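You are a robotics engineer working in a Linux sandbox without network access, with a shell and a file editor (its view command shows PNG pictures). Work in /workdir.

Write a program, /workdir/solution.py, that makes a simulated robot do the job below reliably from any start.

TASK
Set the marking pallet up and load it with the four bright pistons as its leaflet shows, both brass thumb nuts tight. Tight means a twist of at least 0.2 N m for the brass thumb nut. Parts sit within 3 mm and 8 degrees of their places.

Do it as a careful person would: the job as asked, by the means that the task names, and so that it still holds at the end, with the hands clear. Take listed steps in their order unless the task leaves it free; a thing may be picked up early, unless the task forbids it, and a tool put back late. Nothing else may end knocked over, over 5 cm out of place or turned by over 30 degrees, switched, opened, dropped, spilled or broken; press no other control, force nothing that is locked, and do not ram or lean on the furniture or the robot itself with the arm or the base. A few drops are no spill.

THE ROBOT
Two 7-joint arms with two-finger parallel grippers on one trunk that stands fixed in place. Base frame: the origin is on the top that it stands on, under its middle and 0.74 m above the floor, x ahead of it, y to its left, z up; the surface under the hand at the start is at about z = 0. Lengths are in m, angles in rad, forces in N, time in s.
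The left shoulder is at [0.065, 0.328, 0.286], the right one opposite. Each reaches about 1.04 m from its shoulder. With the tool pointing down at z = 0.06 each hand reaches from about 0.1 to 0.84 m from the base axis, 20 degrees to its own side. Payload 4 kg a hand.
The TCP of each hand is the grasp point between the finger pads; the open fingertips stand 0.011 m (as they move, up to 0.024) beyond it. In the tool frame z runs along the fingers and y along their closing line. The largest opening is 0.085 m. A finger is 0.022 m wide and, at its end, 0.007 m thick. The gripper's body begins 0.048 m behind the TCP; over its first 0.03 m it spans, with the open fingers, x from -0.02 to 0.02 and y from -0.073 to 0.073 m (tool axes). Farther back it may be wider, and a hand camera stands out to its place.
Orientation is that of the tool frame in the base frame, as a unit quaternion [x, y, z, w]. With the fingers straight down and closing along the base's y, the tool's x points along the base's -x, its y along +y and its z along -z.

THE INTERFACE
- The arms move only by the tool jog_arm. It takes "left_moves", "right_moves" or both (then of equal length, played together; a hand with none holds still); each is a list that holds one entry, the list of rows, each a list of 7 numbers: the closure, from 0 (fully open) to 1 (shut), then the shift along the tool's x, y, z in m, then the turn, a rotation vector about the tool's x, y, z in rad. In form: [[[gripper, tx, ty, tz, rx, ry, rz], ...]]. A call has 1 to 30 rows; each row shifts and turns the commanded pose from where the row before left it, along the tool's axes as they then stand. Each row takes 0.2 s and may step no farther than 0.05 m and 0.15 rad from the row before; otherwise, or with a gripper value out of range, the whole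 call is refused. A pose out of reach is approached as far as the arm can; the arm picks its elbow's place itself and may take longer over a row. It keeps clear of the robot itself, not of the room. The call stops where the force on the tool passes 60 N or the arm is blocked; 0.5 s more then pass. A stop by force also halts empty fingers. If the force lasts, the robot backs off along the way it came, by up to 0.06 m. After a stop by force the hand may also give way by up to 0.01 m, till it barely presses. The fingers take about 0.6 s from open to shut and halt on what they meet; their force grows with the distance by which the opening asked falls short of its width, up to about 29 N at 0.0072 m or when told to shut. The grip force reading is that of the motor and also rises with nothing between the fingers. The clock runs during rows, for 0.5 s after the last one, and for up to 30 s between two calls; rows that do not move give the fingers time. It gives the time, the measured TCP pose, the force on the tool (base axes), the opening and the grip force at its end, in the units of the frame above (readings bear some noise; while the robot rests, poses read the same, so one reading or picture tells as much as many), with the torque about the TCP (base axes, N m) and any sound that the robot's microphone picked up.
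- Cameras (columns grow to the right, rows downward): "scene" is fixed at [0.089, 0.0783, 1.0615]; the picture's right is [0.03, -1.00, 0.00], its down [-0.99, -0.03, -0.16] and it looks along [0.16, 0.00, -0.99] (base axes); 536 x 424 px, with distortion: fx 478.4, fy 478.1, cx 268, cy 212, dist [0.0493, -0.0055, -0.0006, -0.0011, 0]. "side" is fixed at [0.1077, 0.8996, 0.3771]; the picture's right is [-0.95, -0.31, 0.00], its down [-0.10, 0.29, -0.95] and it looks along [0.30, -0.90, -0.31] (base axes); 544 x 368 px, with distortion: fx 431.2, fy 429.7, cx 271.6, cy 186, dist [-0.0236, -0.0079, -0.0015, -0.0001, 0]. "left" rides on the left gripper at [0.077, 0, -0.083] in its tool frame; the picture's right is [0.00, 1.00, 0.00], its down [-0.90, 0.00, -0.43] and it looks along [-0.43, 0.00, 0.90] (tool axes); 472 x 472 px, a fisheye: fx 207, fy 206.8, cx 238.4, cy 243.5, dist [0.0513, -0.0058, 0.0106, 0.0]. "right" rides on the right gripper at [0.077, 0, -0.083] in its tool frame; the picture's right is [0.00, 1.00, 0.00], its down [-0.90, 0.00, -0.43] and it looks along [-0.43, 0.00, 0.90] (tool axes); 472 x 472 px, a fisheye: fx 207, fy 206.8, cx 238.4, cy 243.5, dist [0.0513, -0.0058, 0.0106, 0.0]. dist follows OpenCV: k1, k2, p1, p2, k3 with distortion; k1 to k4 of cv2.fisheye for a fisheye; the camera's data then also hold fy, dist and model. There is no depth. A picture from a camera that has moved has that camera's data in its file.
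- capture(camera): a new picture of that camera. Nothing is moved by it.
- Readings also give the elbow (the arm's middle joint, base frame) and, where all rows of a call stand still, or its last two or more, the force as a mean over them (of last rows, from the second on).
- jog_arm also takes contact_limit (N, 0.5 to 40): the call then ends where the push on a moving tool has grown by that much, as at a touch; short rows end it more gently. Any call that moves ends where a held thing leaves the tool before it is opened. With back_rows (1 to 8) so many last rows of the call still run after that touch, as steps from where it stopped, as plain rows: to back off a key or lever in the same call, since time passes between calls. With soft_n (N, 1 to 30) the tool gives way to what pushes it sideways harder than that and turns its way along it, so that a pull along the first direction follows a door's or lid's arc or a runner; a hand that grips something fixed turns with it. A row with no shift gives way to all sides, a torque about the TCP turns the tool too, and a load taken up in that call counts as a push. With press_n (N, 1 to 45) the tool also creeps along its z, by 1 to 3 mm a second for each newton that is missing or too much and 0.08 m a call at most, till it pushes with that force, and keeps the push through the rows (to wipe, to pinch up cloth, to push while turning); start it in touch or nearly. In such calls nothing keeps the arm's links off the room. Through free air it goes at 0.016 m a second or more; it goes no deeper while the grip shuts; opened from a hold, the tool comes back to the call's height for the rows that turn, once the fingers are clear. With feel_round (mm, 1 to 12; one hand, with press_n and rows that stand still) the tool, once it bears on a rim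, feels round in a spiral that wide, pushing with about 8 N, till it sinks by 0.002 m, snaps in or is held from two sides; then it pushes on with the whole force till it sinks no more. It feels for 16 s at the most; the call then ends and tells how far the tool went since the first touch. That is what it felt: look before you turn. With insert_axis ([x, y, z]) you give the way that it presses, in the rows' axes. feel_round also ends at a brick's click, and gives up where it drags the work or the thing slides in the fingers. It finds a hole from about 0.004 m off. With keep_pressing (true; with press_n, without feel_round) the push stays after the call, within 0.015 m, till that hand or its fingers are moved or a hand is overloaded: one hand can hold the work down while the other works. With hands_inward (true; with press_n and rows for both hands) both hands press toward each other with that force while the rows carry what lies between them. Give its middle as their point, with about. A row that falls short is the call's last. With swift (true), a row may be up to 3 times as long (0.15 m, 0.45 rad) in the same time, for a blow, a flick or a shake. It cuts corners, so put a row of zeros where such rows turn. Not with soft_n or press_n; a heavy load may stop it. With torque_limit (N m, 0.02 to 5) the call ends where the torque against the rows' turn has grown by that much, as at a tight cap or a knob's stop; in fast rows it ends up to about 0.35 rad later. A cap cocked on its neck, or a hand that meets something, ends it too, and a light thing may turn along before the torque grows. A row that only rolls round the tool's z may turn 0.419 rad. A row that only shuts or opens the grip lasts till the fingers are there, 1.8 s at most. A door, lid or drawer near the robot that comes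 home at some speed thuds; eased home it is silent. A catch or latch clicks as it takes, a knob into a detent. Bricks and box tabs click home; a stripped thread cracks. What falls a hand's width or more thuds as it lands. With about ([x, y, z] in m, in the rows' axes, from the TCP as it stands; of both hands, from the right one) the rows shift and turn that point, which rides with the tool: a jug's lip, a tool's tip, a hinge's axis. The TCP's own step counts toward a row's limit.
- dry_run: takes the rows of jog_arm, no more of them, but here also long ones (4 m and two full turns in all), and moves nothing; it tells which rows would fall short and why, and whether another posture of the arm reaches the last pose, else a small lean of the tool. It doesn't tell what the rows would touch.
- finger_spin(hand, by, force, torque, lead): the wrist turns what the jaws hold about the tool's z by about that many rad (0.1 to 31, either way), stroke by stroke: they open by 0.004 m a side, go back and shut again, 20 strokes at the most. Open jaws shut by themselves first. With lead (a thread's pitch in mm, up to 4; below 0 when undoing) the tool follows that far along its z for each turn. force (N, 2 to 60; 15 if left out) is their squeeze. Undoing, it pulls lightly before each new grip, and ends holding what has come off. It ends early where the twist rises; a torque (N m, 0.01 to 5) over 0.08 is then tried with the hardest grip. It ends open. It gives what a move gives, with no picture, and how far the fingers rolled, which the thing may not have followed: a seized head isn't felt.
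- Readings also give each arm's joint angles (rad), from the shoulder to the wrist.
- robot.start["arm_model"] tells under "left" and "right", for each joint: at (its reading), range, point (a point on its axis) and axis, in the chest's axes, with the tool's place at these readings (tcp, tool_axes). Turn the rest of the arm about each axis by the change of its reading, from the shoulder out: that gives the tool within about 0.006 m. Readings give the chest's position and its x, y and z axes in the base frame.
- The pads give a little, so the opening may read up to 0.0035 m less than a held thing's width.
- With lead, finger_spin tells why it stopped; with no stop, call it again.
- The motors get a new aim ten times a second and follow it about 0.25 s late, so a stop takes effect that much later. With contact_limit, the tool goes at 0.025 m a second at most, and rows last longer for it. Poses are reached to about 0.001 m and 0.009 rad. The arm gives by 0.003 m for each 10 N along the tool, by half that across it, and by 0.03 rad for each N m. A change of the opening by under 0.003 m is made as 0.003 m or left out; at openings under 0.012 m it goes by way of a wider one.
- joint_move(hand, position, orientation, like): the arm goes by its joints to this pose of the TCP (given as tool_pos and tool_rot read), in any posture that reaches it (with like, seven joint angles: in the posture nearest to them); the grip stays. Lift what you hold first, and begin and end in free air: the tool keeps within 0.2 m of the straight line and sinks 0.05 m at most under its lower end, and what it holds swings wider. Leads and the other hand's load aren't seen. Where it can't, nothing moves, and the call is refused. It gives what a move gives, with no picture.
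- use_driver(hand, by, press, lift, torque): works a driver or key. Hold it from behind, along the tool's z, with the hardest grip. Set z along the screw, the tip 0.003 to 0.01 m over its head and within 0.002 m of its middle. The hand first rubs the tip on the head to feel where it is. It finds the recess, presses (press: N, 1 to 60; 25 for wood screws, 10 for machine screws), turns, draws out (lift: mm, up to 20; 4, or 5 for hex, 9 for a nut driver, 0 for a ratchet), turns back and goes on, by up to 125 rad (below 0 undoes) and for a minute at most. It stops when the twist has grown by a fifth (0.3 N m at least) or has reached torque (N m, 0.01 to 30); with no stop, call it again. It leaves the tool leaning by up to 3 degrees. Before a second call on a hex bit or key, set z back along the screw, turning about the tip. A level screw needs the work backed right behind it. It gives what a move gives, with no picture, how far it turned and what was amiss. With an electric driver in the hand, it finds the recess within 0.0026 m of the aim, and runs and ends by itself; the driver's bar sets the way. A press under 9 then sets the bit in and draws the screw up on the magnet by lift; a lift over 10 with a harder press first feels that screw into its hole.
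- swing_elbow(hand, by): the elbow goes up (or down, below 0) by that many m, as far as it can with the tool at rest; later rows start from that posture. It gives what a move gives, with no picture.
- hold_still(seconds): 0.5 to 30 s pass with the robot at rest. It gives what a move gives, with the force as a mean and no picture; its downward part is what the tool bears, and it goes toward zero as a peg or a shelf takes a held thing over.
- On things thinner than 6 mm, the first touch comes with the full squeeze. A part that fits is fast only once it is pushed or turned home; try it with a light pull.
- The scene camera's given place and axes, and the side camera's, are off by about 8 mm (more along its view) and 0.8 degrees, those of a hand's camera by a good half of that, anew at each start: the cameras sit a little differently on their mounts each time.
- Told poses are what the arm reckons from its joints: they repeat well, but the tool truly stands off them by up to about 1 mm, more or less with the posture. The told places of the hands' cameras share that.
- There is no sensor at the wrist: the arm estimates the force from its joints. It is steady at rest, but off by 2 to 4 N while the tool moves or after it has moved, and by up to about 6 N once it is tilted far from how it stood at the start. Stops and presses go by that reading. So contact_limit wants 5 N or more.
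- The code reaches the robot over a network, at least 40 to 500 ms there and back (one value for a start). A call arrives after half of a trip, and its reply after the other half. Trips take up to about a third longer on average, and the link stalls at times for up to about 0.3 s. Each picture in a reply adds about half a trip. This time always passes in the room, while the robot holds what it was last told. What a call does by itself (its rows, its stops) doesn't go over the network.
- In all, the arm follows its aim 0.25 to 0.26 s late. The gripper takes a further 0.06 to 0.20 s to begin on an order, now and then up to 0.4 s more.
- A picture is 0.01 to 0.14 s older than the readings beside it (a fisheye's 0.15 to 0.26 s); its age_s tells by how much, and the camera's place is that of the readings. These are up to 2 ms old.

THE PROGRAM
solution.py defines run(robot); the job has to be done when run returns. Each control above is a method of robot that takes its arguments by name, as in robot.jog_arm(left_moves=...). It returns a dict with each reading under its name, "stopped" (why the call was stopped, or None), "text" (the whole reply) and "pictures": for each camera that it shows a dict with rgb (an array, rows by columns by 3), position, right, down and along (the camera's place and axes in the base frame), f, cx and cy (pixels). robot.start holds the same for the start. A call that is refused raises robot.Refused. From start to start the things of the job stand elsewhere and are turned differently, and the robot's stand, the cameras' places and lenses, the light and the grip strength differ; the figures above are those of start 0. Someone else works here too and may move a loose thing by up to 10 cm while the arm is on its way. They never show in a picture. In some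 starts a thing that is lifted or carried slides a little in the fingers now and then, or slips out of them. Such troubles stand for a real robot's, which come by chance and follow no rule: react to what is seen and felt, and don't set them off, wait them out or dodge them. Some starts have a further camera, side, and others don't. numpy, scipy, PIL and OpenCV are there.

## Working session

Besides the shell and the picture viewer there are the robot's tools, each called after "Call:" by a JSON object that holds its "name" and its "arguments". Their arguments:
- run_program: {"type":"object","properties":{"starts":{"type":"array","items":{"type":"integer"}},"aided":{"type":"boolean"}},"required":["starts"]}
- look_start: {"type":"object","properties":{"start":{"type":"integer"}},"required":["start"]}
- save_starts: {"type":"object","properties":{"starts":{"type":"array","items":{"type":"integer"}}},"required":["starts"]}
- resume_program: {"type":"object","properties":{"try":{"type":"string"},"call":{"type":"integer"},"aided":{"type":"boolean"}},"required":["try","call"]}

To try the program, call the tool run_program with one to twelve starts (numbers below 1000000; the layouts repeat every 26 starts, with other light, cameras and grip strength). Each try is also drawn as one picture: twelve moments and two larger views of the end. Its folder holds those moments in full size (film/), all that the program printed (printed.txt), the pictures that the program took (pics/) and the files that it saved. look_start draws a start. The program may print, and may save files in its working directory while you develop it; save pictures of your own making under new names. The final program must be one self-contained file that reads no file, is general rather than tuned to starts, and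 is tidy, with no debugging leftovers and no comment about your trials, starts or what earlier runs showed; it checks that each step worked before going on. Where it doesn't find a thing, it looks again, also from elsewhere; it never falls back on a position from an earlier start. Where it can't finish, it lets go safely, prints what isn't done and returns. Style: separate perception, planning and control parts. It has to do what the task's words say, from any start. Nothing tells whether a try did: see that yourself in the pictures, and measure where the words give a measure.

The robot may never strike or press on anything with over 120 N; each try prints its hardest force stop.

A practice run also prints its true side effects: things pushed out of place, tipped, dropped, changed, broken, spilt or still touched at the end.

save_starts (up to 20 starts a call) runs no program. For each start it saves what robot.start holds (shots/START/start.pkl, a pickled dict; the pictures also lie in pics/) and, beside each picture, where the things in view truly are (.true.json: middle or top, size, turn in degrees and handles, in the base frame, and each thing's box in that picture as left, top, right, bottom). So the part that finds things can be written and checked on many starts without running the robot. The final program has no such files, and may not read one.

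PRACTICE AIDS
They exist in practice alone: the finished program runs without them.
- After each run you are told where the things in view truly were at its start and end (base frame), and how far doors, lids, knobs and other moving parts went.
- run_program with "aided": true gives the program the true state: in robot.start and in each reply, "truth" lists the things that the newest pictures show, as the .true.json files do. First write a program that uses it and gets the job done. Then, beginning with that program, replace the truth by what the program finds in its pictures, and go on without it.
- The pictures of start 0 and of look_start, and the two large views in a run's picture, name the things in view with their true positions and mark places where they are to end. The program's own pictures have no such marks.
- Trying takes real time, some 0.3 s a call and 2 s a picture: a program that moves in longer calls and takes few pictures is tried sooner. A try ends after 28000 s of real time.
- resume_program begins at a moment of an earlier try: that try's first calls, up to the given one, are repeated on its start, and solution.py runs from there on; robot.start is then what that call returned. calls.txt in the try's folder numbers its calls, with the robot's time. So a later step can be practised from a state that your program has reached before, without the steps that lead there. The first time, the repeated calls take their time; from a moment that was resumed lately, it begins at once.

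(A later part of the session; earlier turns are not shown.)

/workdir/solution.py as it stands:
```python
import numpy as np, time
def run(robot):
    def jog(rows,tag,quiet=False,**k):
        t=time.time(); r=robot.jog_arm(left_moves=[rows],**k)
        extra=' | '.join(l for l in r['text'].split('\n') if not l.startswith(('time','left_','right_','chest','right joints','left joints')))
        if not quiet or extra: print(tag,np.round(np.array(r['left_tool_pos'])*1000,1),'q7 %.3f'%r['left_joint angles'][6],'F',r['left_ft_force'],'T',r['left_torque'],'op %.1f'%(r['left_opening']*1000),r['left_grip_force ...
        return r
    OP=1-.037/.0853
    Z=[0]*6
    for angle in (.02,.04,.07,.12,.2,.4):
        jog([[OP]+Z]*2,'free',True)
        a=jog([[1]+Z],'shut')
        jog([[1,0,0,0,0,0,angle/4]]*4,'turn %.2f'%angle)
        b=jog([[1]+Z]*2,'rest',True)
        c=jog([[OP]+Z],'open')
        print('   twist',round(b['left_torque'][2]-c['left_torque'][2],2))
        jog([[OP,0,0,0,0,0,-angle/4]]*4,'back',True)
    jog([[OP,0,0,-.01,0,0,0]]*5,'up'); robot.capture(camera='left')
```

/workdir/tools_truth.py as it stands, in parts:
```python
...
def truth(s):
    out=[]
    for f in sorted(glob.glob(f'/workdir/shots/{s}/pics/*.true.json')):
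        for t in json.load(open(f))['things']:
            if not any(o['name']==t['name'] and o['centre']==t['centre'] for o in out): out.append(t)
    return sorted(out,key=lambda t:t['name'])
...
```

Call:
{"name": "resume_program", "arguments": {"try": "017_start17", "call": 433}}

```text
start 17: the program ran to its end; ended at 935 s after 38 calls; force stops 0; side effects: none; picture: runs/019_start17/film.png
truly, at the start (base frame, m): marking pallet middle [0.352, 0.058, 0.045], turned -88.0 degrees; blue spigot middle [0.256, 0.426, 0.016], turned 111.0 degrees; index pin middle [0.179, 0.119, 0.016], turned 155.0 degrees; wide bright piston middle [0.292, -0.191, 0.023], turned -122.0 degrees; red spigot middle [0.255, 0.249, 0.031], turned 0.0 degrees; index pin middle [0.424, 0.428, 0.016], turned -127.0 degrees; narrow bright piston middle [0.168, -0.009, 0.02], turned -28.0 degrees; red spigot middle [0.113, 0.117, 0.018], turned -16.0 degrees; index pin middle [0.162, 0.198, 0.016], turned 119.0 degrees; narrow bright piston middle [0.191, -0.27, 0.02], turned -58.0 degrees; blue spigot middle [0.325, 0.251, 0.027], turned 0.0 degrees; index pin middle [0.493, -0.031, 0.016], turned 171.0 degrees; wide bright piston middle [0.071, -0.099, 0.023], turned 90.0 degrees; spacer sleeve middle [0.438, 0.37, 0.046], turned -90.0 degrees; spacer sleeve middle [0.438, 0.322, 0.046], turned -90.0 degrees; mask plate middle [0.426, -0.19, 0.013], turned -93.0 degrees
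truly, at the end (base frame, m): marking pallet middle [0.352, 0.058, 0.045], turned -88.0 degrees; blue spigot middle [0.299, 0.096, 0.025], turned -88.0 degrees; index pin middle [0.272, 0.015, 0.024], turned 52.0 degrees; wide bright piston middle [0.394, 0.019, 0.047], turned -85.0 degrees; red spigot middle [0.405, 0.1, 0.029], turned 93.0 degrees; index pin middle [0.436, 0.021, 0.024], turned 145.0 degrees; narrow bright piston middle [0.314, 0.016, 0.051], turned -88.0 degrees; red spigot middle [0.3, 0.016, 0.029], turned -87.0 degrees; index pin middle [0.269, 0.095, 0.024], turned 43.0 degrees; narrow bright piston middle [0.39, 0.099, 0.051], turned -87.0 degrees; blue spigot middle [0.406, 0.02, 0.025], turned 93.0 degrees; index pin middle [0.432, 0.101, 0.024], turned -110.0 degrees; wide bright piston middle [0.312, 0.096, 0.047], turned 92.0 degrees; spacer sleeve middle [0.349, 0.147, 0.044], turned -146.0 degrees; mask plate middle [0.353, 0.057, 0.083], turned -88.0 degrees; lot tag middle [0.272, -0.031, 0.038], turned -87.0 degrees
shut [348.  145.5 105.1] q7 1.716 F [0.0, 0.4, 0.2] T [0.33, 0.04, -0.1] op 25.9 19.4 
turn 0.02 [348.1 145.5 105.1] q7 1.726 F [-0.3, 0.1, 0.2] T [0.21, 0.05, 0.06] op 25.9 20.2 
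open [348.1 145.5 105. ] q7 1.735 F [0.0, 0.4, 0.2] T [0.12, 0.08, -0.19] op 36.3 0.0 
   twist 0.14
shut [347.9 145.5 104.7] q7 1.714 F [-0.8, 1.3, 2.0] T [0.07, 0.06, -0.12] op 25.9 19.6 
turn 0.04 [348.1 145.5 104.7] q7 1.744 F [-0.2, 1.2, -0.4] T [-0.07, -0.01, 0.05] op 26.3 19.8 
open [348.2 145.4 104.8] q7 1.751 F [-1.3, 1.1, -0.3] T [-0.06, -0.21, -0.24] op 36.3 0.0 
   twist 0.19
shut [348.1 145.5 104.6] q7 1.721 F [-1.9, 1.3, 1.6] T [0.14, -0.2, -0.08] op 25.9 19.1 
turn 0.07 [348.4 145.6 104.7] q7 1.770 F [-0.9, -0.2, -0.2] T [0.13, -0.15, 0.0] op 26.3 19.7 
open [348.4 145.6 104.7] q7 1.772 F [-1.2, 0.3, -0.1] T [0.1, -0.16, -0.25] op 36.6 0.0 
   twist 0.18
shut [348.4 145.6 105. ] q7 1.724 F [-1.7, 1.0, 2.4] T [0.09, -0.05, -0.24] op 25.9 19.9 
turn 0.12 [348.6 145.8 104.8] q7 1.808 F [-1.8, 1.1, -0.4] T [0.0, -0.19, -0.03] op 26.6 19.8 
open [348.6 145.9 104.8] q7 1.820 F [-1.6, 1.0, -0.5] T [0.06, -0.22, -0.36] op 37.4 0.1 
   twist 0.23
shut [348.7 146.  105.3] q7 1.724 F [-0.5, -0.9, -0.3] T [-0.1, -0.06, -0.32] op 25.9 19.6 
turn 0.20 [348.4 146.1 105.3] q7 1.873 F [-0.1, 1.1, -0.5] T [0.04, -0.12, 0.16] op 27.4 20.2 
open [348.4 146.  105.3] q7 1.874 F [-0.1, 1.1, -0.4] T [0.06, -0.11, -0.07] op 36.6 0.2 
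   twist 0.21
shut [348.3 145.7 104.4] q7 1.719 F [-0.3, 0.1, 0.9] T [0.31, 0.09, -0.18] op 25.9 19.2 
turn 0.40 [348.1 146.2 104.5] q7 2.030 F [-0.9, 0.6, 1.5] T [0.06, -0.09, -0.12] op 28.1 20.0 
open [348.1 146.1 104.5] q7 2.030 F [-0.8, 0.1, 1.5] T [0.02, -0.09, -0.3] op 37.4 0.0 
   twist -0.01
up [348.7 145.6 155.2] q7 1.831 F [0.7, 0.4, -0.7] T [0.07, 0.09, -0.21] op 37.4 0.1
```

```bash
cd /workdir; ls runs | tail -2; cut -c1-200 runs/$(ls runs | tail -1)/printed.txt
```

```text
018_start17
019_start17
shut [348.  145.5 105.1] q7 1.716 F [0.0, 0.4, 0.2] T [0.33, 0.04, -0.1] op 25.9 19.4 
turn 0.02 [348.1 145.5 105.1] q7 1.726 F [-0.3, 0.1, 0.2] T [0.21, 0.05, 0.06] op 25.9 20.2 
open [348.1 145.5 105. ] q7 1.735 F [0.0, 0.4, 0.2] T [0.12, 0.08, -0.19] op 36.3 0.0 
   twist 0.14
shut [347.9 145.5 104.7] q7 1.714 F [-0.8, 1.3, 2.0] T [0.07, 0.06, -0.12] op 25.9 19.6 
turn 0.04 [348.1 145.5 104.7] q7 1.744 F [-0.2, 1.2, -0.4] T [-0.07, -0.01, 0.05] op 26.3 19.8 
open [348.2 145.4 104.8] q7 1.751 F [-1.3, 1.1, -0.3] T [-0.06, -0.21, -0.24] op 36.3 0.0 
   twist 0.19
shut [348.1 145.5 104.6] q7 1.721 F [-1.9, 1.3, 1.6] T [0.14, -0.2, -0.08] op 25.9 19.1 
turn 0.07 [348.4 145.6 104.7] q7 1.770 F [-0.9, -0.2, -0.2] T [0.13, -0.15, 0.0] op 26.3 19.7 
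open [348.4 145.6 104.7] q7 1.772 F [-1.2, 0.3, -0.1] T [0.1, -0.16, -0.25] op 36.6 0.0 
   twist 0.18
shut [348.4 145.6 105. ] q7 1.724 F [-1.7, 1.0, 2.4] T [0.09, -0.05, -0.24] op 25.9 19.9 
turn 0.12 [348.6 145.8 104.8] q7 1.808 F [-1.8, 1.1, -0.4] T [0.0, -0.19, -0.03] op 26.6 19.8 
open [348.6 145.9 104.8] q7 1.820 F [-1.6, 1.0, -0.5] T [0.06, -0.22, -0.36] op 37.4 0.1 
   twist 0.23
shut [348.7 146.  105.3] q7 1.724 F [-0.5, -0.9, -0.3] T [-0.1, -0.06, -0.32] op 25.9 19.6 
turn 0.20 [348.4 146.1 105.3] q7 1.873 F [-0.1, 1.1, -0.5] T [0.04, -0.12, 0.16] op 27.4 20.2 
open [348.4 146.  105.3] q7 1.874 F [-0.1, 1.1, -0.4] T [0.06, -0.11, -0.07] op 36.6 0.2 
   twist 0.21
shut [348.3 145.7 104.4] q7 1.719 F [-0.3, 0.1, 0.9] T [0.31, 0.09, -0.18] op 25.9 19.2 
turn 0.40 [348.1 146.2 104.5] q7 2.030 F [-0.9, 0.6, 1.5] T [0.06, -0.09, -0.12] op 28.1 20.0 
open [348.1 146.1 104.5] q7 2.030 F [-0.8, 0.1, 1.5] T [0.02, -0.09, -0.3] op 37.4 0.0 
   twist -0.01
up [348.7 145.6 155.2] q7 1.831 F [0.7, 0.4, -0.7] T [0.07, 0.09, -0.21] op 37.4 0.1 
```

```bash
cd /workdir
ls pics start0/pics runs/007_start10 | head -80; ls tmp/*.png
```

```text
pics:

runs/007_start10:
blue_held.pkl
blue_held2.pkl
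blue_hover.pkl
blue_open.pkl
blue_side.pkl
blue_side2.pkl
blue_under.pkl
calls.txt
film
film.png
kit_0.pkl
kit_1.pkl
kit_2.pkl
kit_3.pkl
narrow_held.pkl
narrow_held2.pkl
narrow_hover.pkl
narrow_open.pkl
narrow_side.pkl
narrow_side2.pkl
narrow_under.pkl
palL_0.pkl
palL_1.pkl
palL_2.pkl
palL_3.pkl
pics
pin_held.pkl
pin_held2.pkl
pin_hover.pkl
pin_open.pkl
pin_side.pkl
pin_side2.pkl
pin_under.pkl
printed.txt
red_held.pkl
red_held2.pkl
red_hover.pkl
red_open.pkl
red_side.pkl
red_side2.pkl
red_under.pkl
sleeve_held.pkl
sleeve_held2.pkl
sleeve_hover.pkl
sleeve_open.pkl
sleeve_side.pkl
sleeve_side2.pkl
sleeve_under.pkl
solution.py
wide_held.pkl
wide_held2.pkl
wide_hover.pkl
wide_open.pkl
wide_side.pkl
wide_side2.pkl
wide_under.pkl

start0/pics:
000_left.json
000_left.png
000_right.json
000_right.png
000_scene.json
000_scene.png
000_side.json
000_side.png
tmp/a.png
tmp/b.png
tmp/leaf00.png
tmp/leaf02.png
tmp/leaf10.png
tmp/leaf12.png
tmp/leaf20.png
tmp/left.png
tmp/m.png
tmp/m0.png
tmp/m12.png
tmp/m18.png
tmp/m24.png
tmp/m6.png
tmp/right.png
tmp/scene.png
tmp/side.png
tmp/v.png
```

```bash
cd /workdir && ls && wc -l src/*.py && cat build.py
```

```text
build.py
dev
pics
runs
shots
solution.py
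src
start0
tmp
tools_truth.py
    16 src/00_head.py
   101 src/10_geometry.py
   149 src/15_solid.py
    95 src/20_chain.py
    47 src/25_hand.py
   142 src/30_parts.py
   131 src/40_camera.py
   133 src/45_fit.py
    14 src/47_calibrate.py
   117 src/50_layout.py
   132 src/55_detect.py
    54 src/56_ground.py
   233 src/58_scene.py
   127 src/60_space.py
   216 src/65_planner.py
   126 src/70_arm.py
   300 src/80_job.py
  2133 total
import glob,sys
def source(): return "\n\n".join(open(f).read() for f in sorted(glob.glob('/workdir/src/*.py')))
if __name__=='__main__':
    s=source(); a=sys.argv[1:]
    if a and a[0]=='dev':
        s+="\nRESUME = %r\n"%(a[1] if len(a)>1 and a[1]!='-' else None)+open('/workdir/dev/hooks.py').read()
        if len(a)>2: s+=open(a[2]).read()
    compile(s,'solution.py','exec'); open('/workdir/solution.py','w').write(s); print(len(s.split('\n')),'lines')
```

```bash
cd /workdir && cat src/00_head.py src/10_geometry.py src/15_solid.py src/20_chain.py src/25_hand.py src/30_parts.py
```

```text
"""Sets the marking pallet up and loads it as its leaflet shows.

The leaflet's order: spigots, index pins, pistons, key, spacer sleeves, mask plate, thumb nuts.
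The file has four layers: models of the robot and the parts, perception, planning and control.
"""

import functools
import itertools
import math
from dataclasses import dataclass, field

import cv2
import numpy as np
from scipy import ndimage
from scipy.sparse.csgraph import dijkstra
from scipy.spatial.transform import Rotation
# ======================================================================================
# Geometry
# ======================================================================================

MM = 0.001
X, Y, Z = np.eye(3)
TOOL_DOWN = np.diag([-1.0, 1.0, -1.0])


def unit(v):
    v = np.asarray(v, float)
    return v / np.maximum(np.linalg.norm(v, axis=-1, keepdims=True), 1e-12)


def norm(v):
    return np.linalg.norm(v, axis=-1)


def wrap(angle, period=2 * np.pi):
    return (angle + period / 2) % period - period / 2


def turn(axis, angle):
    """Rotation matrices about one unit axis by any array of angles."""
    k = np.array([[0, -axis[2], axis[1]], [axis[2], 0, -axis[0]], [-axis[1], axis[0], 0.0]])
    angle = np.asarray(angle, float)[..., None, None]
    return np.eye(3) + np.sin(angle) * k + (1 - np.cos(angle)) * (k @ k)


def rotation(rotvec):
    return Rotation.from_rotvec(rotvec).as_matrix()


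def rotvec(matrix):
    return Rotation.from_matrix(matrix).as_rotvec()


def pose(position=(0, 0, 0), matrix=None):
    """Homogeneous transforms; arrays of positions or matrices give arrays of them."""
    position = np.asarray(position, float)
    matrix = np.eye(3) if matrix is None else np.asarray(matrix, float)
    out = np.zeros(np.broadcast_shapes(position.shape[:-1], matrix.shape[:-2]) + (4, 4))
    out[..., :3, :3], out[..., :3, 3], out[..., 3, 3] = matrix, position, 1
    return out


def flat_pose(x, y, z, yaw=0.0):
    return pose((x, y, z), turn(Z, yaw))


def inverse(frame):
    back = np.swapaxes(frame[..., :3, :3], -1, -2)
    return pose(-np.einsum("...ij,...j->...i", back, frame[..., :3, 3]), back)


def apply(frame, points):
    """Points (n, 3) carried by one transform or by each of an array of them."""
    points = np.asarray(points, float)
    if frame.ndim == 2:
        return points @ frame[:3, :3].T + frame[:3, 3]
    return points @ np.swapaxes(frame[..., :3, :3], -1, -2) + frame[..., None, :3, 3]


def shifted(frame, offset):
    out = frame.copy()
    out[..., :3, 3] += offset
    return out


def turned(frame, matrix, about):
    """A pose after a rotation, given in base axes, about a point."""
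    about = np.asarray(about, float)
    return pose(about - matrix @ about, matrix) @ frame


def between(a, b, share):
    """Poses on the straight way from a to b."""
    share = np.asarray(share, float)[..., None]
    spin = rotation(share * rotvec(a[:3, :3].T @ b[:3, :3]))
    return pose(a[:3, 3] + share * (b[:3, 3] - a[:3, 3]), a[:3, :3] @ spin)


def gap(a, b):
    """Distance and angle between two poses."""
    return norm(a[:3, 3] - b[:3, 3]), norm(rotvec(a[:3, :3].T @ b[:3, :3]))


def yaw_of(frame):
    return math.atan2(frame[1, 0] - frame[0, 1], frame[0, 0] + frame[1, 1])


def tilt_of(frame):
    return np.arccos(np.clip(frame[..., 2, 2], -1, 1))


def swing(a, b):
    """The shortest rotation that takes direction a to direction b."""
    axis = np.cross(a, b)
    if norm(axis) < 1e-9:
        axis = np.cross(a, X if abs(a[0]) < 0.9 else Y) * 1e-9
    return turn(unit(axis), math.atan2(norm(axis), float(np.dot(a, b))))
@dataclass
class Solid:
    """A body made of blocks and rods, each with its own axes; a rod lies along its own z."""

    centre: np.ndarray = field(default_factory=lambda: np.zeros((0, 3)))
    axes: np.ndarray = field(default_factory=lambda: np.zeros((0, 3, 3)))
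    half: np.ndarray = field(default_factory=lambda: np.zeros((0, 3)))
    round: np.ndarray = field(default_factory=lambda: np.zeros(0, bool))

    def __len__(self):
        return len(self.half)

    def __add__(self, other):
        return Solid(*(np.concatenate(p) for p in zip(vars(self).values(), vars(other).values())))

    def __getitem__(self, which):
        return Solid(*(values[which] for values in vars(self).values()))

    def moved(self, frame):
        return Solid(apply(frame, self.centre), frame[:3, :3] @ self.axes, self.half, self.round)

    def grown(self, margin):
        return Solid(self.centre, self.axes, self.half + margin, self.round)

    def around(self, points, margin):
        """The pieces that may come within a margin of any of the points."""
        points = points.reshape(-1, 3)
        extent = np.einsum("nij,nj->ni", np.abs(self.axes), self.half) + margin
        return self[((self.centre + extent > points.min(axis=0))
                     & (self.centre - extent < points.max(axis=0))).all(axis=1)]

    def _local(self, points):
        """The three coordinates of the points in each piece's own axes."""
        return [points @ self.axes[:, :, i].T - np.sum(self.centre * self.axes[:, :, i], axis=1)
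                for i in range(3)]

    def distances(self, points):
        """Signed distance of each point from each piece."""
        x, y, z = (np.abs(c) for c in self._local(points))
        x = np.where(self.round, np.sqrt(x * x + y * y), x) - self.half[:, 0]
        y = np.where(self.round, -1.0, y - self.half[:, 1])
        z = z - self.half[:, 2]
        outside = np.sqrt(np.maximum(x, 0) ** 2 + np.maximum(y, 0) ** 2 + np.maximum(z, 0) ** 2)
        return outside + np.minimum(np.maximum(np.maximum(x, y), z), 0)

    def distance(self, points):
        return self.distances(points).min(axis=-1, initial=1.0)

    def entry(self, eye, points):
        """Where the ray from the eye through each point first enters: 1 is at the point."""
        start = self._local(np.asarray(eye, float))
        way = [np.where(np.abs(c - s) < 1e-12, 1e-12, c - s)
               for c, s in zip(self._local(points), start)]
        first, last = 0.0, np.inf
        for s, w, half in zip(start, way, self.half.T):
            a, b = (-half - s) / w, (half - s) / w
            first, last = np.maximum(first, np.minimum(a, b)), np.minimum(last, np.maximum(a, b))
        square = way[0] ** 2 + way[1] ** 2
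        middle = -(start[0] * way[0] + start[1] * way[1]) / square
        spread = middle ** 2 - (start[0] ** 2 + start[1] ** 2 - self.half[:, 0] ** 2) / square
        root = np.where(self.round, np.where(spread < 0, -1, np.sqrt(np.abs(spread))), np.inf)
        first, last = np.maximum(first, middle - root), np.minimum(last, middle + root)
        return np.where(first < last, first, np.inf).min(axis=-1, initial=np.inf)

    def hull(self):
        """Points round both ends of each piece."""
        angle = np.arange(16) * np.pi / 8
        ring = np.stack([np.cos(angle), np.sin(angle)], axis=-1)
        ring = np.where(self.round[:, None, None], ring, ring / np.abs(ring).max(axis=1)[:, None])
        ends = [np.concatenate([ring, np.full((len(self), 16, 1), end)], axis=-1) for end in (-1, 1)]
        local = np.concatenate(ends, axis=1) * self.half[:, None]
        return local @ np.swapaxes(self.axes, 1, 2) + self.centre[:, None]

    def balls(self, grain):
        """Balls (x, y, z, radius) that fill the pieces; none is smaller than the grain."""
        out = [np.zeros((0, 4))]
        for centre, axes, half, is_round in zip(*vars(self).values()):
            radius = max(half.min(), grain)
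            reach = np.maximum(half - np.minimum(radius, np.maximum(half.min(), 0.6 * grain)), 0)
            steps = [np.linspace(-r, r, 1 + math.ceil(1.4 * r / radius)) for r in reach]
            points = np.stack(np.meshgrid(*steps), axis=-1).reshape(-1, 3)
            if is_round:
                points[:, :2] *= np.minimum(1, reach[0] / (norm(points[:, :2]) + 1e-9))[:, None]
            out.append(np.column_stack([points @ axes.T + centre, np.full(len(points), radius)]))
        return np.concatenate(out)

    def creases(self, spacing):
        """Points along all sharp edges, and the edges' directions there."""
        points, tangents = [np.zeros((0, 3))], [np.zeros((0, 3))]
        for centre, axes, half, is_round in zip(*vars(self).values()):
            if is_round:
                edges = [circle(half[0], end * half[2] * Z, Z, spacing) for end in (-1, 1)]
            else:
                edges = [line(np.roll([-1, a, b], i) * half, np.roll([1, a, b], i) * half, spacing)
                         for i in range(3) for a in (-1, 1) for b in (-1, 1)]
            points += [p @ axes.T + centre for p, _ in edges]
            tangents += [t @ axes.T for _, t in edges]
        return np.concatenate(points), np.concatenate(tangents)

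    def flanks(self, eye, spacing):
        """Points and directions along the lines where the eye's rays graze the rods."""
        edges = [(np.zeros((0, 3)), np.zeros((0, 3)))]
        for centre, axes, half, _ in zip(*vars(self[self.round]).values()):
            x, y, _ = (eye - centre) @ axes
            if math.hypot(x, y) > 1.05 * half[0]:
                for side in (-1, 1):
                    angle = math.atan2(y, x) + side * math.acos(half[0] / math.hypot(x, y))
                    foot = centre + half[0] * axes @ [math.cos(angle), math.sin(angle), 0]
                    edges.append(line(foot - half[2] * axes[:, 2], foot + half[2] * axes[:, 2], spacing))
        return tuple(np.concatenate(values) for values in zip(*edges))


def circle(radius, centre, normal, spacing):
    angle = np.linspace(0, 2 * np.pi, max(12, int(2 * np.pi * radius / spacing)), endpoint=False)
    outward = turn(Z, angle)[:, :, 0] @ swing(Z, normal).T
    return centre + radius * outward, np.cross(normal, outward)


def line(a, b, spacing):
    count = max(1, int(norm(b - a) / spacing))
    share = (np.arange(count)[:, None] + 0.5) / count
    return a + share * (b - a), np.tile(unit(b - a), (count, 1))


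def piece(centre, half, is_round=False, axes=None):
    axes = np.eye(3) if axes is None else axes
    return Solid(np.array([centre], float), axes[None], np.array([half], float), np.array([is_round]))


def block(x, y, z):
    """A block from its extents along the three axes, in mm."""
    low, high = np.array([x, y, z], float).T * MM
    return piece((low + high) / 2, (high - low) / 2)


def rod(diameter, z, x=0.0, y=0.0):
    """An upright rod from its diameter and its extent in height, in mm."""
    return piece(np.array([x, y, sum(z) / 2]) * MM,
                 np.array([diameter, diameter, z[1] - z[0]]) * MM / 2, True)


def bar(a, b, radius):
    """A rod from one point to another, in m."""
    a, b = np.asarray(a, float), np.asarray(b, float)
    return piece((a + b) / 2, (radius, radius, norm(b - a) / 2), True, swing(Z, unit(b - a)))


def joined(solids):
    return sum(solids, Solid())
# ======================================================================================
# Model of the robot
# ======================================================================================


class Chain:
    """Kinematics of one seven-joint arm, for whole arrays of postures at once."""

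    def __init__(self, model, chest):
        points = np.array(model["point"] + [model["tcp"]], float)
        axes = unit(model["axis"])
        tool = np.array(model["tool_axes"], float).T
        for i in range(6, -1, -1):
            back = turn(axes[i], -model["at"][i])
            points[i + 1:] = (points[i + 1:] - points[i]) @ back.T + points[i]
            axes[i + 1:] = axes[i + 1:] @ back.T
            tool = back @ tool
        points += chest
        self.points, self.axes = points[:7], np.round(axes)
        self.home = pose(points[7], np.round(tool))
        self.low, self.high = np.array(model["range"], float).T
        self.sense = self.axes.sum(axis=1)
        self.shoulder = np.array([*points[0, :2], points[1, 2]])
        self.upper, self.fore, self.hand = np.diff(points[[1, 3, 5, 7], 2])

    def links(self, q):
        frame, out = np.eye(4), []
        for i in range(7):
            spin = turn(self.axes[i], q[..., i])
            frame = frame @ pose(self.points[i] - spin @ self.points[i], spin)
            out.append(frame)
        return out

    def tool(self, q):
        return self.links(q)[-1] @ self.home

    def joints(self, q):
        """Shoulder, elbow and wrist centres and the tool's pose."""
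        links = self.links(q)
        places = [apply(links[i], [[*self.shoulder[:2], self.points[i, 2]]])[..., 0, :]
                  for i in (1, 3, 5)]
        return (*places, links[-1] @ self.home)

    def refine(self, q, goal, rounds=5):
        """The least change of posture that brings the tool to its goal, and what is left over."""
        for i in range(rounds + 1):
            links = self.links(q)
            tool = links[-1] @ self.home
            spin = 0.5 * np.cross(tool[..., :3, :3], goal[..., :3, :3], axis=-2).sum(axis=-1)
            miss = np.concatenate([goal[..., :3, 3] - tool[..., :3, 3], 0.3 * spin], axis=-1)
            if i == rounds:
                return q, norm(miss)
            columns = []
            for link, axis, point in zip(links, self.axes, self.points):
                axis = link[..., :3, :3] @ axis
                lever = tool[..., :3, 3] - link[..., :3, :3] @ point - link[..., :3, 3]
                columns.append(np.concatenate([np.cross(axis, lever), 0.3 * axis], axis=-1))
            jacobian = np.stack(columns, axis=-1)
            back = np.swapaxes(jacobian, -1, -2)
            step = back @ np.linalg.solve(jacobian @ back + 2e-5 * np.eye(6), miss[..., None])
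            q = q + np.clip(step[..., 0], -0.3, 0.3)

    def solve(self, goal, swivel):
        """Postures with the elbow swivelled out of the upright plane, and whether they exist."""
        reach = goal[..., :3, 3] - self.hand * goal[..., :3, 2] - self.shoulder
        span, along = norm(reach), unit(reach)
        aside = unit(np.cross(Z, along))
        up = np.cross(along, aside)
        cosine = (self.upper ** 2 + span ** 2 - self.fore ** 2) / (2 * self.upper * span)
        lift = np.arccos(np.clip(cosine, -1, 0.9999))[..., None]
        swivel = np.asarray(swivel, float)[..., None]
        upper = along * np.cos(lift) + np.sin(lift) * (up * np.cos(swivel) + aside * np.sin(swivel))
        fore = unit(reach - self.upper * upper)
        lean = np.where(np.sum(upper * along * [1, 1, 0], axis=-1) < 0, -1.0, 1.0)
        a1, a2 = self._polar(upper, lean)
        frame = turn(Z, a1) @ turn(Y, a2)
        a3, a4 = self._polar(np.einsum("...ji,...j->...i", frame, fore), 1.0)
        frame = frame @ turn(Z, a3) @ turn(Y, a4)
        rest = np.swapaxes(frame, -1, -2) @ goal[..., :3, :3] @ self.home[:3, :3].T
        a5, a6 = self._polar(rest[..., 2], np.where(rest[..., 0, 2] < 0, -1.0, 1.0))
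        rest = np.swapaxes(turn(Z, a5) @ turn(Y, a6), -1, -2) @ rest
        a7 = np.arctan2(rest[..., 1, 0], rest[..., 0, 0])
        q = np.stack([a1, a2, a3, a4, a5, a6, a7], axis=-1) * self.sense
        q, miss = self.refine(q, goal, 2)
        q = wrap(q)
        return q, (miss < 1.5 * MM) & (cosine < 1)

    @staticmethod
    def _polar(direction, sign):
        x, y, z = np.moveaxis(direction, -1, 0)
        return np.arctan2(sign * y, sign * x), sign * np.arccos(np.clip(z, -1, 1))

    def slack(self, q):
        """How far each joint is from its nearer limit."""
        return np.minimum(q - self.low, self.high - q)
FULL_OPENING = 0.0853
PAD_WIDTH, PAD_LENGTH = 0.022, 0.0375
HAND_CAMERA = np.array([0.077, 0.0, -0.083])


def fingertip(opening):
    """How far the fingertips stand beyond the TCP; they move on an arc as they shut."""
    return math.sqrt(0.0575 ** 2 - (0.037 - (FULL_OPENING - opening) / 2) ** 2) - 0.033


def hand_solid(opening):
    """The fingers, their links and the palm, in the tool's axes."""
    inner, tip = opening / 2 / MM, fingertip(opening) / MM
    shut = 0.8 * (1 - opening / FULL_OPENING)
    crank = (30.6 + 31.7 * math.cos(shut - 0.12), -83.5 + 31.7 * math.sin(shut - 0.12))
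    heel, knuckle = (inner + 7.5, tip - 44.5), (inner + 25.5, tip - 51)
    links = [((13.2, -77.5), heel, 19.5), (heel, knuckle, 14), ((inner + 9, tip - 32), knuckle, 8),
             (knuckle, crank, 14), ((30.6, -83.5), crank, 14)]
    finger = (block((-11, 11), (inner, inner + 7), (tip - 37.5, tip))
              + block((-8.5, 8.5), (inner + 7, inner + 14), (tip - 45, tip - 5)))
    for a, b, half_width in links:
        a, b = np.array([0, *a]) * MM, np.array([0, *b]) * MM
        finger += piece((a + b) / 2, (half_width * MM, 6 * MM, norm(b - a) / 2 + 5 * MM),
                        axes=turn(X, math.atan2(a[1] - b[1], b[2] - a[2])))
    palm = (block((-20, 20), (-24, 24), (-80, -53.5)) + block((-30, 30), (-40, 40), (-100, -72))
            + rod(78, (-150, -84)))
    return finger + finger.moved(flat_pose(0, 0, 0, np.pi)) + palm


def camera_mounts():
    """The hand's camera on its bracket and the wrist's own sensor head, in the tool's axes."""
    return (block((64, 96), (-15, 15), (-102, -72)) + block((30, 80), (-8, 8), (-125, -100))
            + block((30, 85), (-50, 50), (-175, -140)))


def stand_solid(chains):
    """What never moves of the robot: the camera boom and the columns of the arms."""
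    boom = (rod(104, (0, 60)) + block((-140, 62), (-32, 32), (55, 115))
            + bar((-0.11, 0, 0.1), (-0.3, 0, 0.72), 0.035) + bar((-0.3, 0, 0.72), (0.0, 0, 0.92), 0.05))
    return boom + joined(bar(c.shoulder * [1, 1, 0], c.shoulder + 0.05 * Z, 0.049) for c in chains)


def arm_solid(chain, q):
    """The links of one arm, from the shoulder to the back of the hand."""
    shoulder, elbow, wrist, tool = chain.joints(q)
    links = [(shoulder, elbow, 0.058), (elbow, wrist, 0.052), (wrist, apply(tool, -0.19 * Z), 0.046)]
    return joined(bar(a - unit(b - a) * r, b + unit(b - a) * r, r) for a, b, r in links)
# ======================================================================================
# Models of the parts (sizes in mm; a part's origin is the middle of the face it seats on)
# ======================================================================================


class Mark:
    """A circle on a face; the named colour layer is higher inside it (sign 1) or outside (-1)."""

    def __init__(self, diameter, centre, layer="shade", sign=1, normal=Z, spacing=2.0):
        self.layer, self.sign, self.normal = layer, sign, np.asarray(normal, float)
        self.points, self.tangents = circle(
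            diameter * MM / 2, np.array(centre) * MM, self.normal, spacing * MM)


class Model:
    """A thing as the cameras see it: (colour, solid) pairs, the most striking first, and marks.

    Its bulk takes up room but has edges too faint to be looked for.
    """

    def __init__(self, paints, marks=(), spacing=1.5, bulk=Solid()):
        self.paints, self.marks, self.spacing = paints, list(marks), spacing * MM
        self.colour, self.blob = paints[0]
        painted = joined(solid for _, solid in paints)
        self.solid, self.creases = bulk + painted, painted.creases(self.spacing)
        self.hull = self.solid.hull().reshape(-1, 3)
        self.middle = self.blob.centre[0]
        self.radius = norm(self.hull - self.middle).max()
        self.blob_radius = norm(self.blob.hull() - self.middle).max()


@dataclass(eq=False)
class Kind:
    """A kind of part: how it looks and lies, where it is gripped and where it belongs."""

    name: str
    model: Model
    symmetry: int    # how many turns about its z look alike; 0 for any
    width: float     # between the fingers, which close along its y unless it is round there
    face: tuple      # where the fingers hold it: half length (0 if round), lowest and highest z
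    goals: list      # its places, in the pallet's axes
    entry: float     # how far above its place it meets what takes it
    leans: tuple = ()
    falls: tuple = (90, 180)
    push: float = 8.0

    @property
    def is_round(self):
        return self.face[0] == 0

    def twin(self, frame, near, any_turn=False):
        """A pose turned about its own axis, as far as that makes no difference, to be near another."""
        yaw = yaw_of(inverse(frame) @ near)
        if self.symmetry and not any_turn:
            yaw -= wrap(yaw, 2 * np.pi / self.symmetry)
        return frame @ flat_pose(0, 0, 0, yaw)

    def mismatch(self, a, b, any_turn=False):
        """Distance and angle between two poses of this kind, but for its symmetry."""
        middle = pose(self.model.middle)
        return gap(self.twin(a, b, any_turn) @ middle, b @ middle)


PALLET_TOP, KIT_TOP = 0.018, 0.020
SEATS = {"blue": [(-40, -40), (40, 40)], "red": [(40, -40), (-40, 40)]}
PIN_HOLES = [(x, y) for y in (-82, 82) for x in (-40, 40)]
STUDS = [(-88, 0), (88, 0)]
SOCKET = (86, -84)
STUD_HEIGHT, TAB_HEIGHT, CROWN_HEIGHT, SLEEVE_HEIGHT, MASK_HEIGHT = 72, 6, 52, 52.5, 3
TAB_HOLE = (0, -42, TAB_HEIGHT - 0.2)
THREAD_PITCH, NUT_TORQUE = 1.25, 0.32


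def places(points, height):
    """Upright poses on the pallet, each with its -y toward the pallet's nearer long side."""
    return [flat_pose(x * MM, y * MM, height * MM, np.pi if y > 0 else 0.0) for x, y in points]


def pallet_model():
    marks = [Mark(6.4, (x, y, 0)) for x, y in PIN_HOLES]
    for colour, hole in (("blue", 14.4), ("red", 11.4)):
        for x, y in SEATS[colour]:
            marks += [Mark(37.6, (x, y, 0.4), colour, spacing=3), Mark(hole, (x, y, 0), spacing=3),
                      Mark(24.1, (x, y, 0.4), colour, -1, spacing=3)]
    x, y = SOCKET
    return Model([("grey", block((-106, 106), (-100.2, 100.2), (-0.1, 0))),
                  ("shade", block((x - 15.3, x + 15.3), (y - 6.35, y + 6.35), (0, 11.7))),
                  (None, joined(rod(7.8, (0, STUD_HEIGHT - 1.3), x, y) for x, y in STUDS))], marks, 4,
                 bulk=block((-106, 106), (-100.2, 100.2), (-18, -0.1)))


def spigot(colour, disc, height, step, blade, width, stub):
    body = (rod(disc, (0, height - 0.2)) + rod(step, (height - 0.2, height + 4.8))
            + block((-blade / 2, blade / 2), (-width / 2, width / 2), (height + 4.8, height + 17.9))
            + block((-8.75, 8.75), (-50.8, -15), (0, TAB_HEIGHT - 0.2)))
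    model = Model([(colour, body), (None, rod(stub, (-10, 0)))], [Mark(6.4, TAB_HOLE, None)])
    return Kind(colour + " spigot", model, 1, (width + 0.3) * MM, (10, height + 6.8, height + 17),
                places(SEATS[colour], 0), 0.010, leans=(13, 24, 35), falls=(60, 100, 160, 180))


def piston(name, colour, diameter, height):
    scale = diameter / 52
    marks = [Mark(27.5 * scale, (0, 0, height), None)]
    marks += [Mark(14 * scale, (0, side * 24 * scale, 19.5 * scale), normal=side * Y) for side in (-1, 1)]
    model = Model([("grey", rod(diameter - 0.55, (height - 0.1, height))),
                   (None, rod(diameter - 0.55, (0, height - 0.1)))], marks)
    return Kind(name + " piston", model, 2, diameter * MM, (0, height - 17, height - 1),
                places(SEATS[colour], CROWN_HEIGHT - height), 0.018)


def mask_plate():
    holes = [(44, SEATS["blue"]), (36, SEATS["red"]), (9, STUDS)]
    marks = [Mark(size, (x, y, MASK_HEIGHT), "slate", -1, spacing=3) for size, spots in holes for x, y in spots]
    model = Model([("yellow", block((-20, 20), (-5.8, 5.8), (MASK_HEIGHT, 25))),
                   ("slate", block((-102, 102), (-72, 72), (0, MASK_HEIGHT)))], marks, 3)
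    return Kind("mask plate", model, 2, 0.012, (18, 7, 24), places([(0, 0)], SLEEVE_HEIGHT),
                (STUD_HEIGHT - SLEEVE_HEIGHT) * MM, leans=(8, 18), falls=())


PALLET = pallet_model()
KIT = Model([("paper", block((-98, 98), (-145, 145), (-20, 0)))], spacing=8)
LEAFLET_SLOPE = pose(matrix=turn(Y, math.radians(32)))
LEAFLET = Model([("paper", block((0, 3), (-210, 210), (0, 312)).moved(LEAFLET_SLOPE))], spacing=10)
LEAFLET_STAND = block((0, 160), (-213, 213), (0, 312)).moved(LEAFLET_SLOPE)

BLUE_SPIGOT = spigot("blue", 52.9, 6, 44.3, 30, 14.5, 14)
RED_SPIGOT = spigot("red", 44.7, 13, 37.4, 24.7, 12.1, 11)
PIN = Kind("index pin", Model([("yellow", rod(13.7, (0.2, 15.8))),
                               (None, rod(5.6, (-15, 0.2)) + rod(3, (-16, -15)))], spacing=1.0),
           0, 0.014, (0, 4, 15.5), places(PIN_HOLES, TAB_HEIGHT), 0.016, falls=(70, 90, 180))
WIDE_PISTON = piston("wide", "blue", 52, 46)
NARROW_PISTON = piston("narrow", "red", 44, 39)
KEY = Kind("key", Model([("green", block((-11.7, 11.7), (-3, 3), (0, 39.5)))]),
           2, 0.006, (10, 22, 37), places([SOCKET], 0), 0.012)
SLEEVE = Kind("spacer sleeve", Model([("dark", rod(17.6, (0, SLEEVE_HEIGHT)))], [Mark(8.9, (0, 0, SLEEVE_HEIGHT))]),
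              0, 0.0174, (0, 33, 52), places(STUDS, 0), STUD_HEIGHT * MM, falls=(90,))
MASK = mask_plate()
NUT = Kind("thumb nut", Model([("yellow", rod(26.4, (6.3, 17))), (None, rod(14, (0, 6.3)))], [Mark(8, (0, 0, 17))]),
           0, 0.0264, (0, 7, 16.5), places(STUDS, SLEEVE_HEIGHT + MASK_HEIGHT),
           (STUD_HEIGHT - SLEEVE_HEIGHT - MASK_HEIGHT) * MM, falls=(45, 90, 180))
SPIGOTS, PISTONS = (BLUE_SPIGOT, RED_SPIGOT), (WIDE_PISTON, NARROW_PISTON)
STEPS = (BLUE_SPIGOT, RED_SPIGOT, PIN, WIDE_PISTON, NARROW_PISTON, KEY, SLEEVE, MASK, NUT)
```

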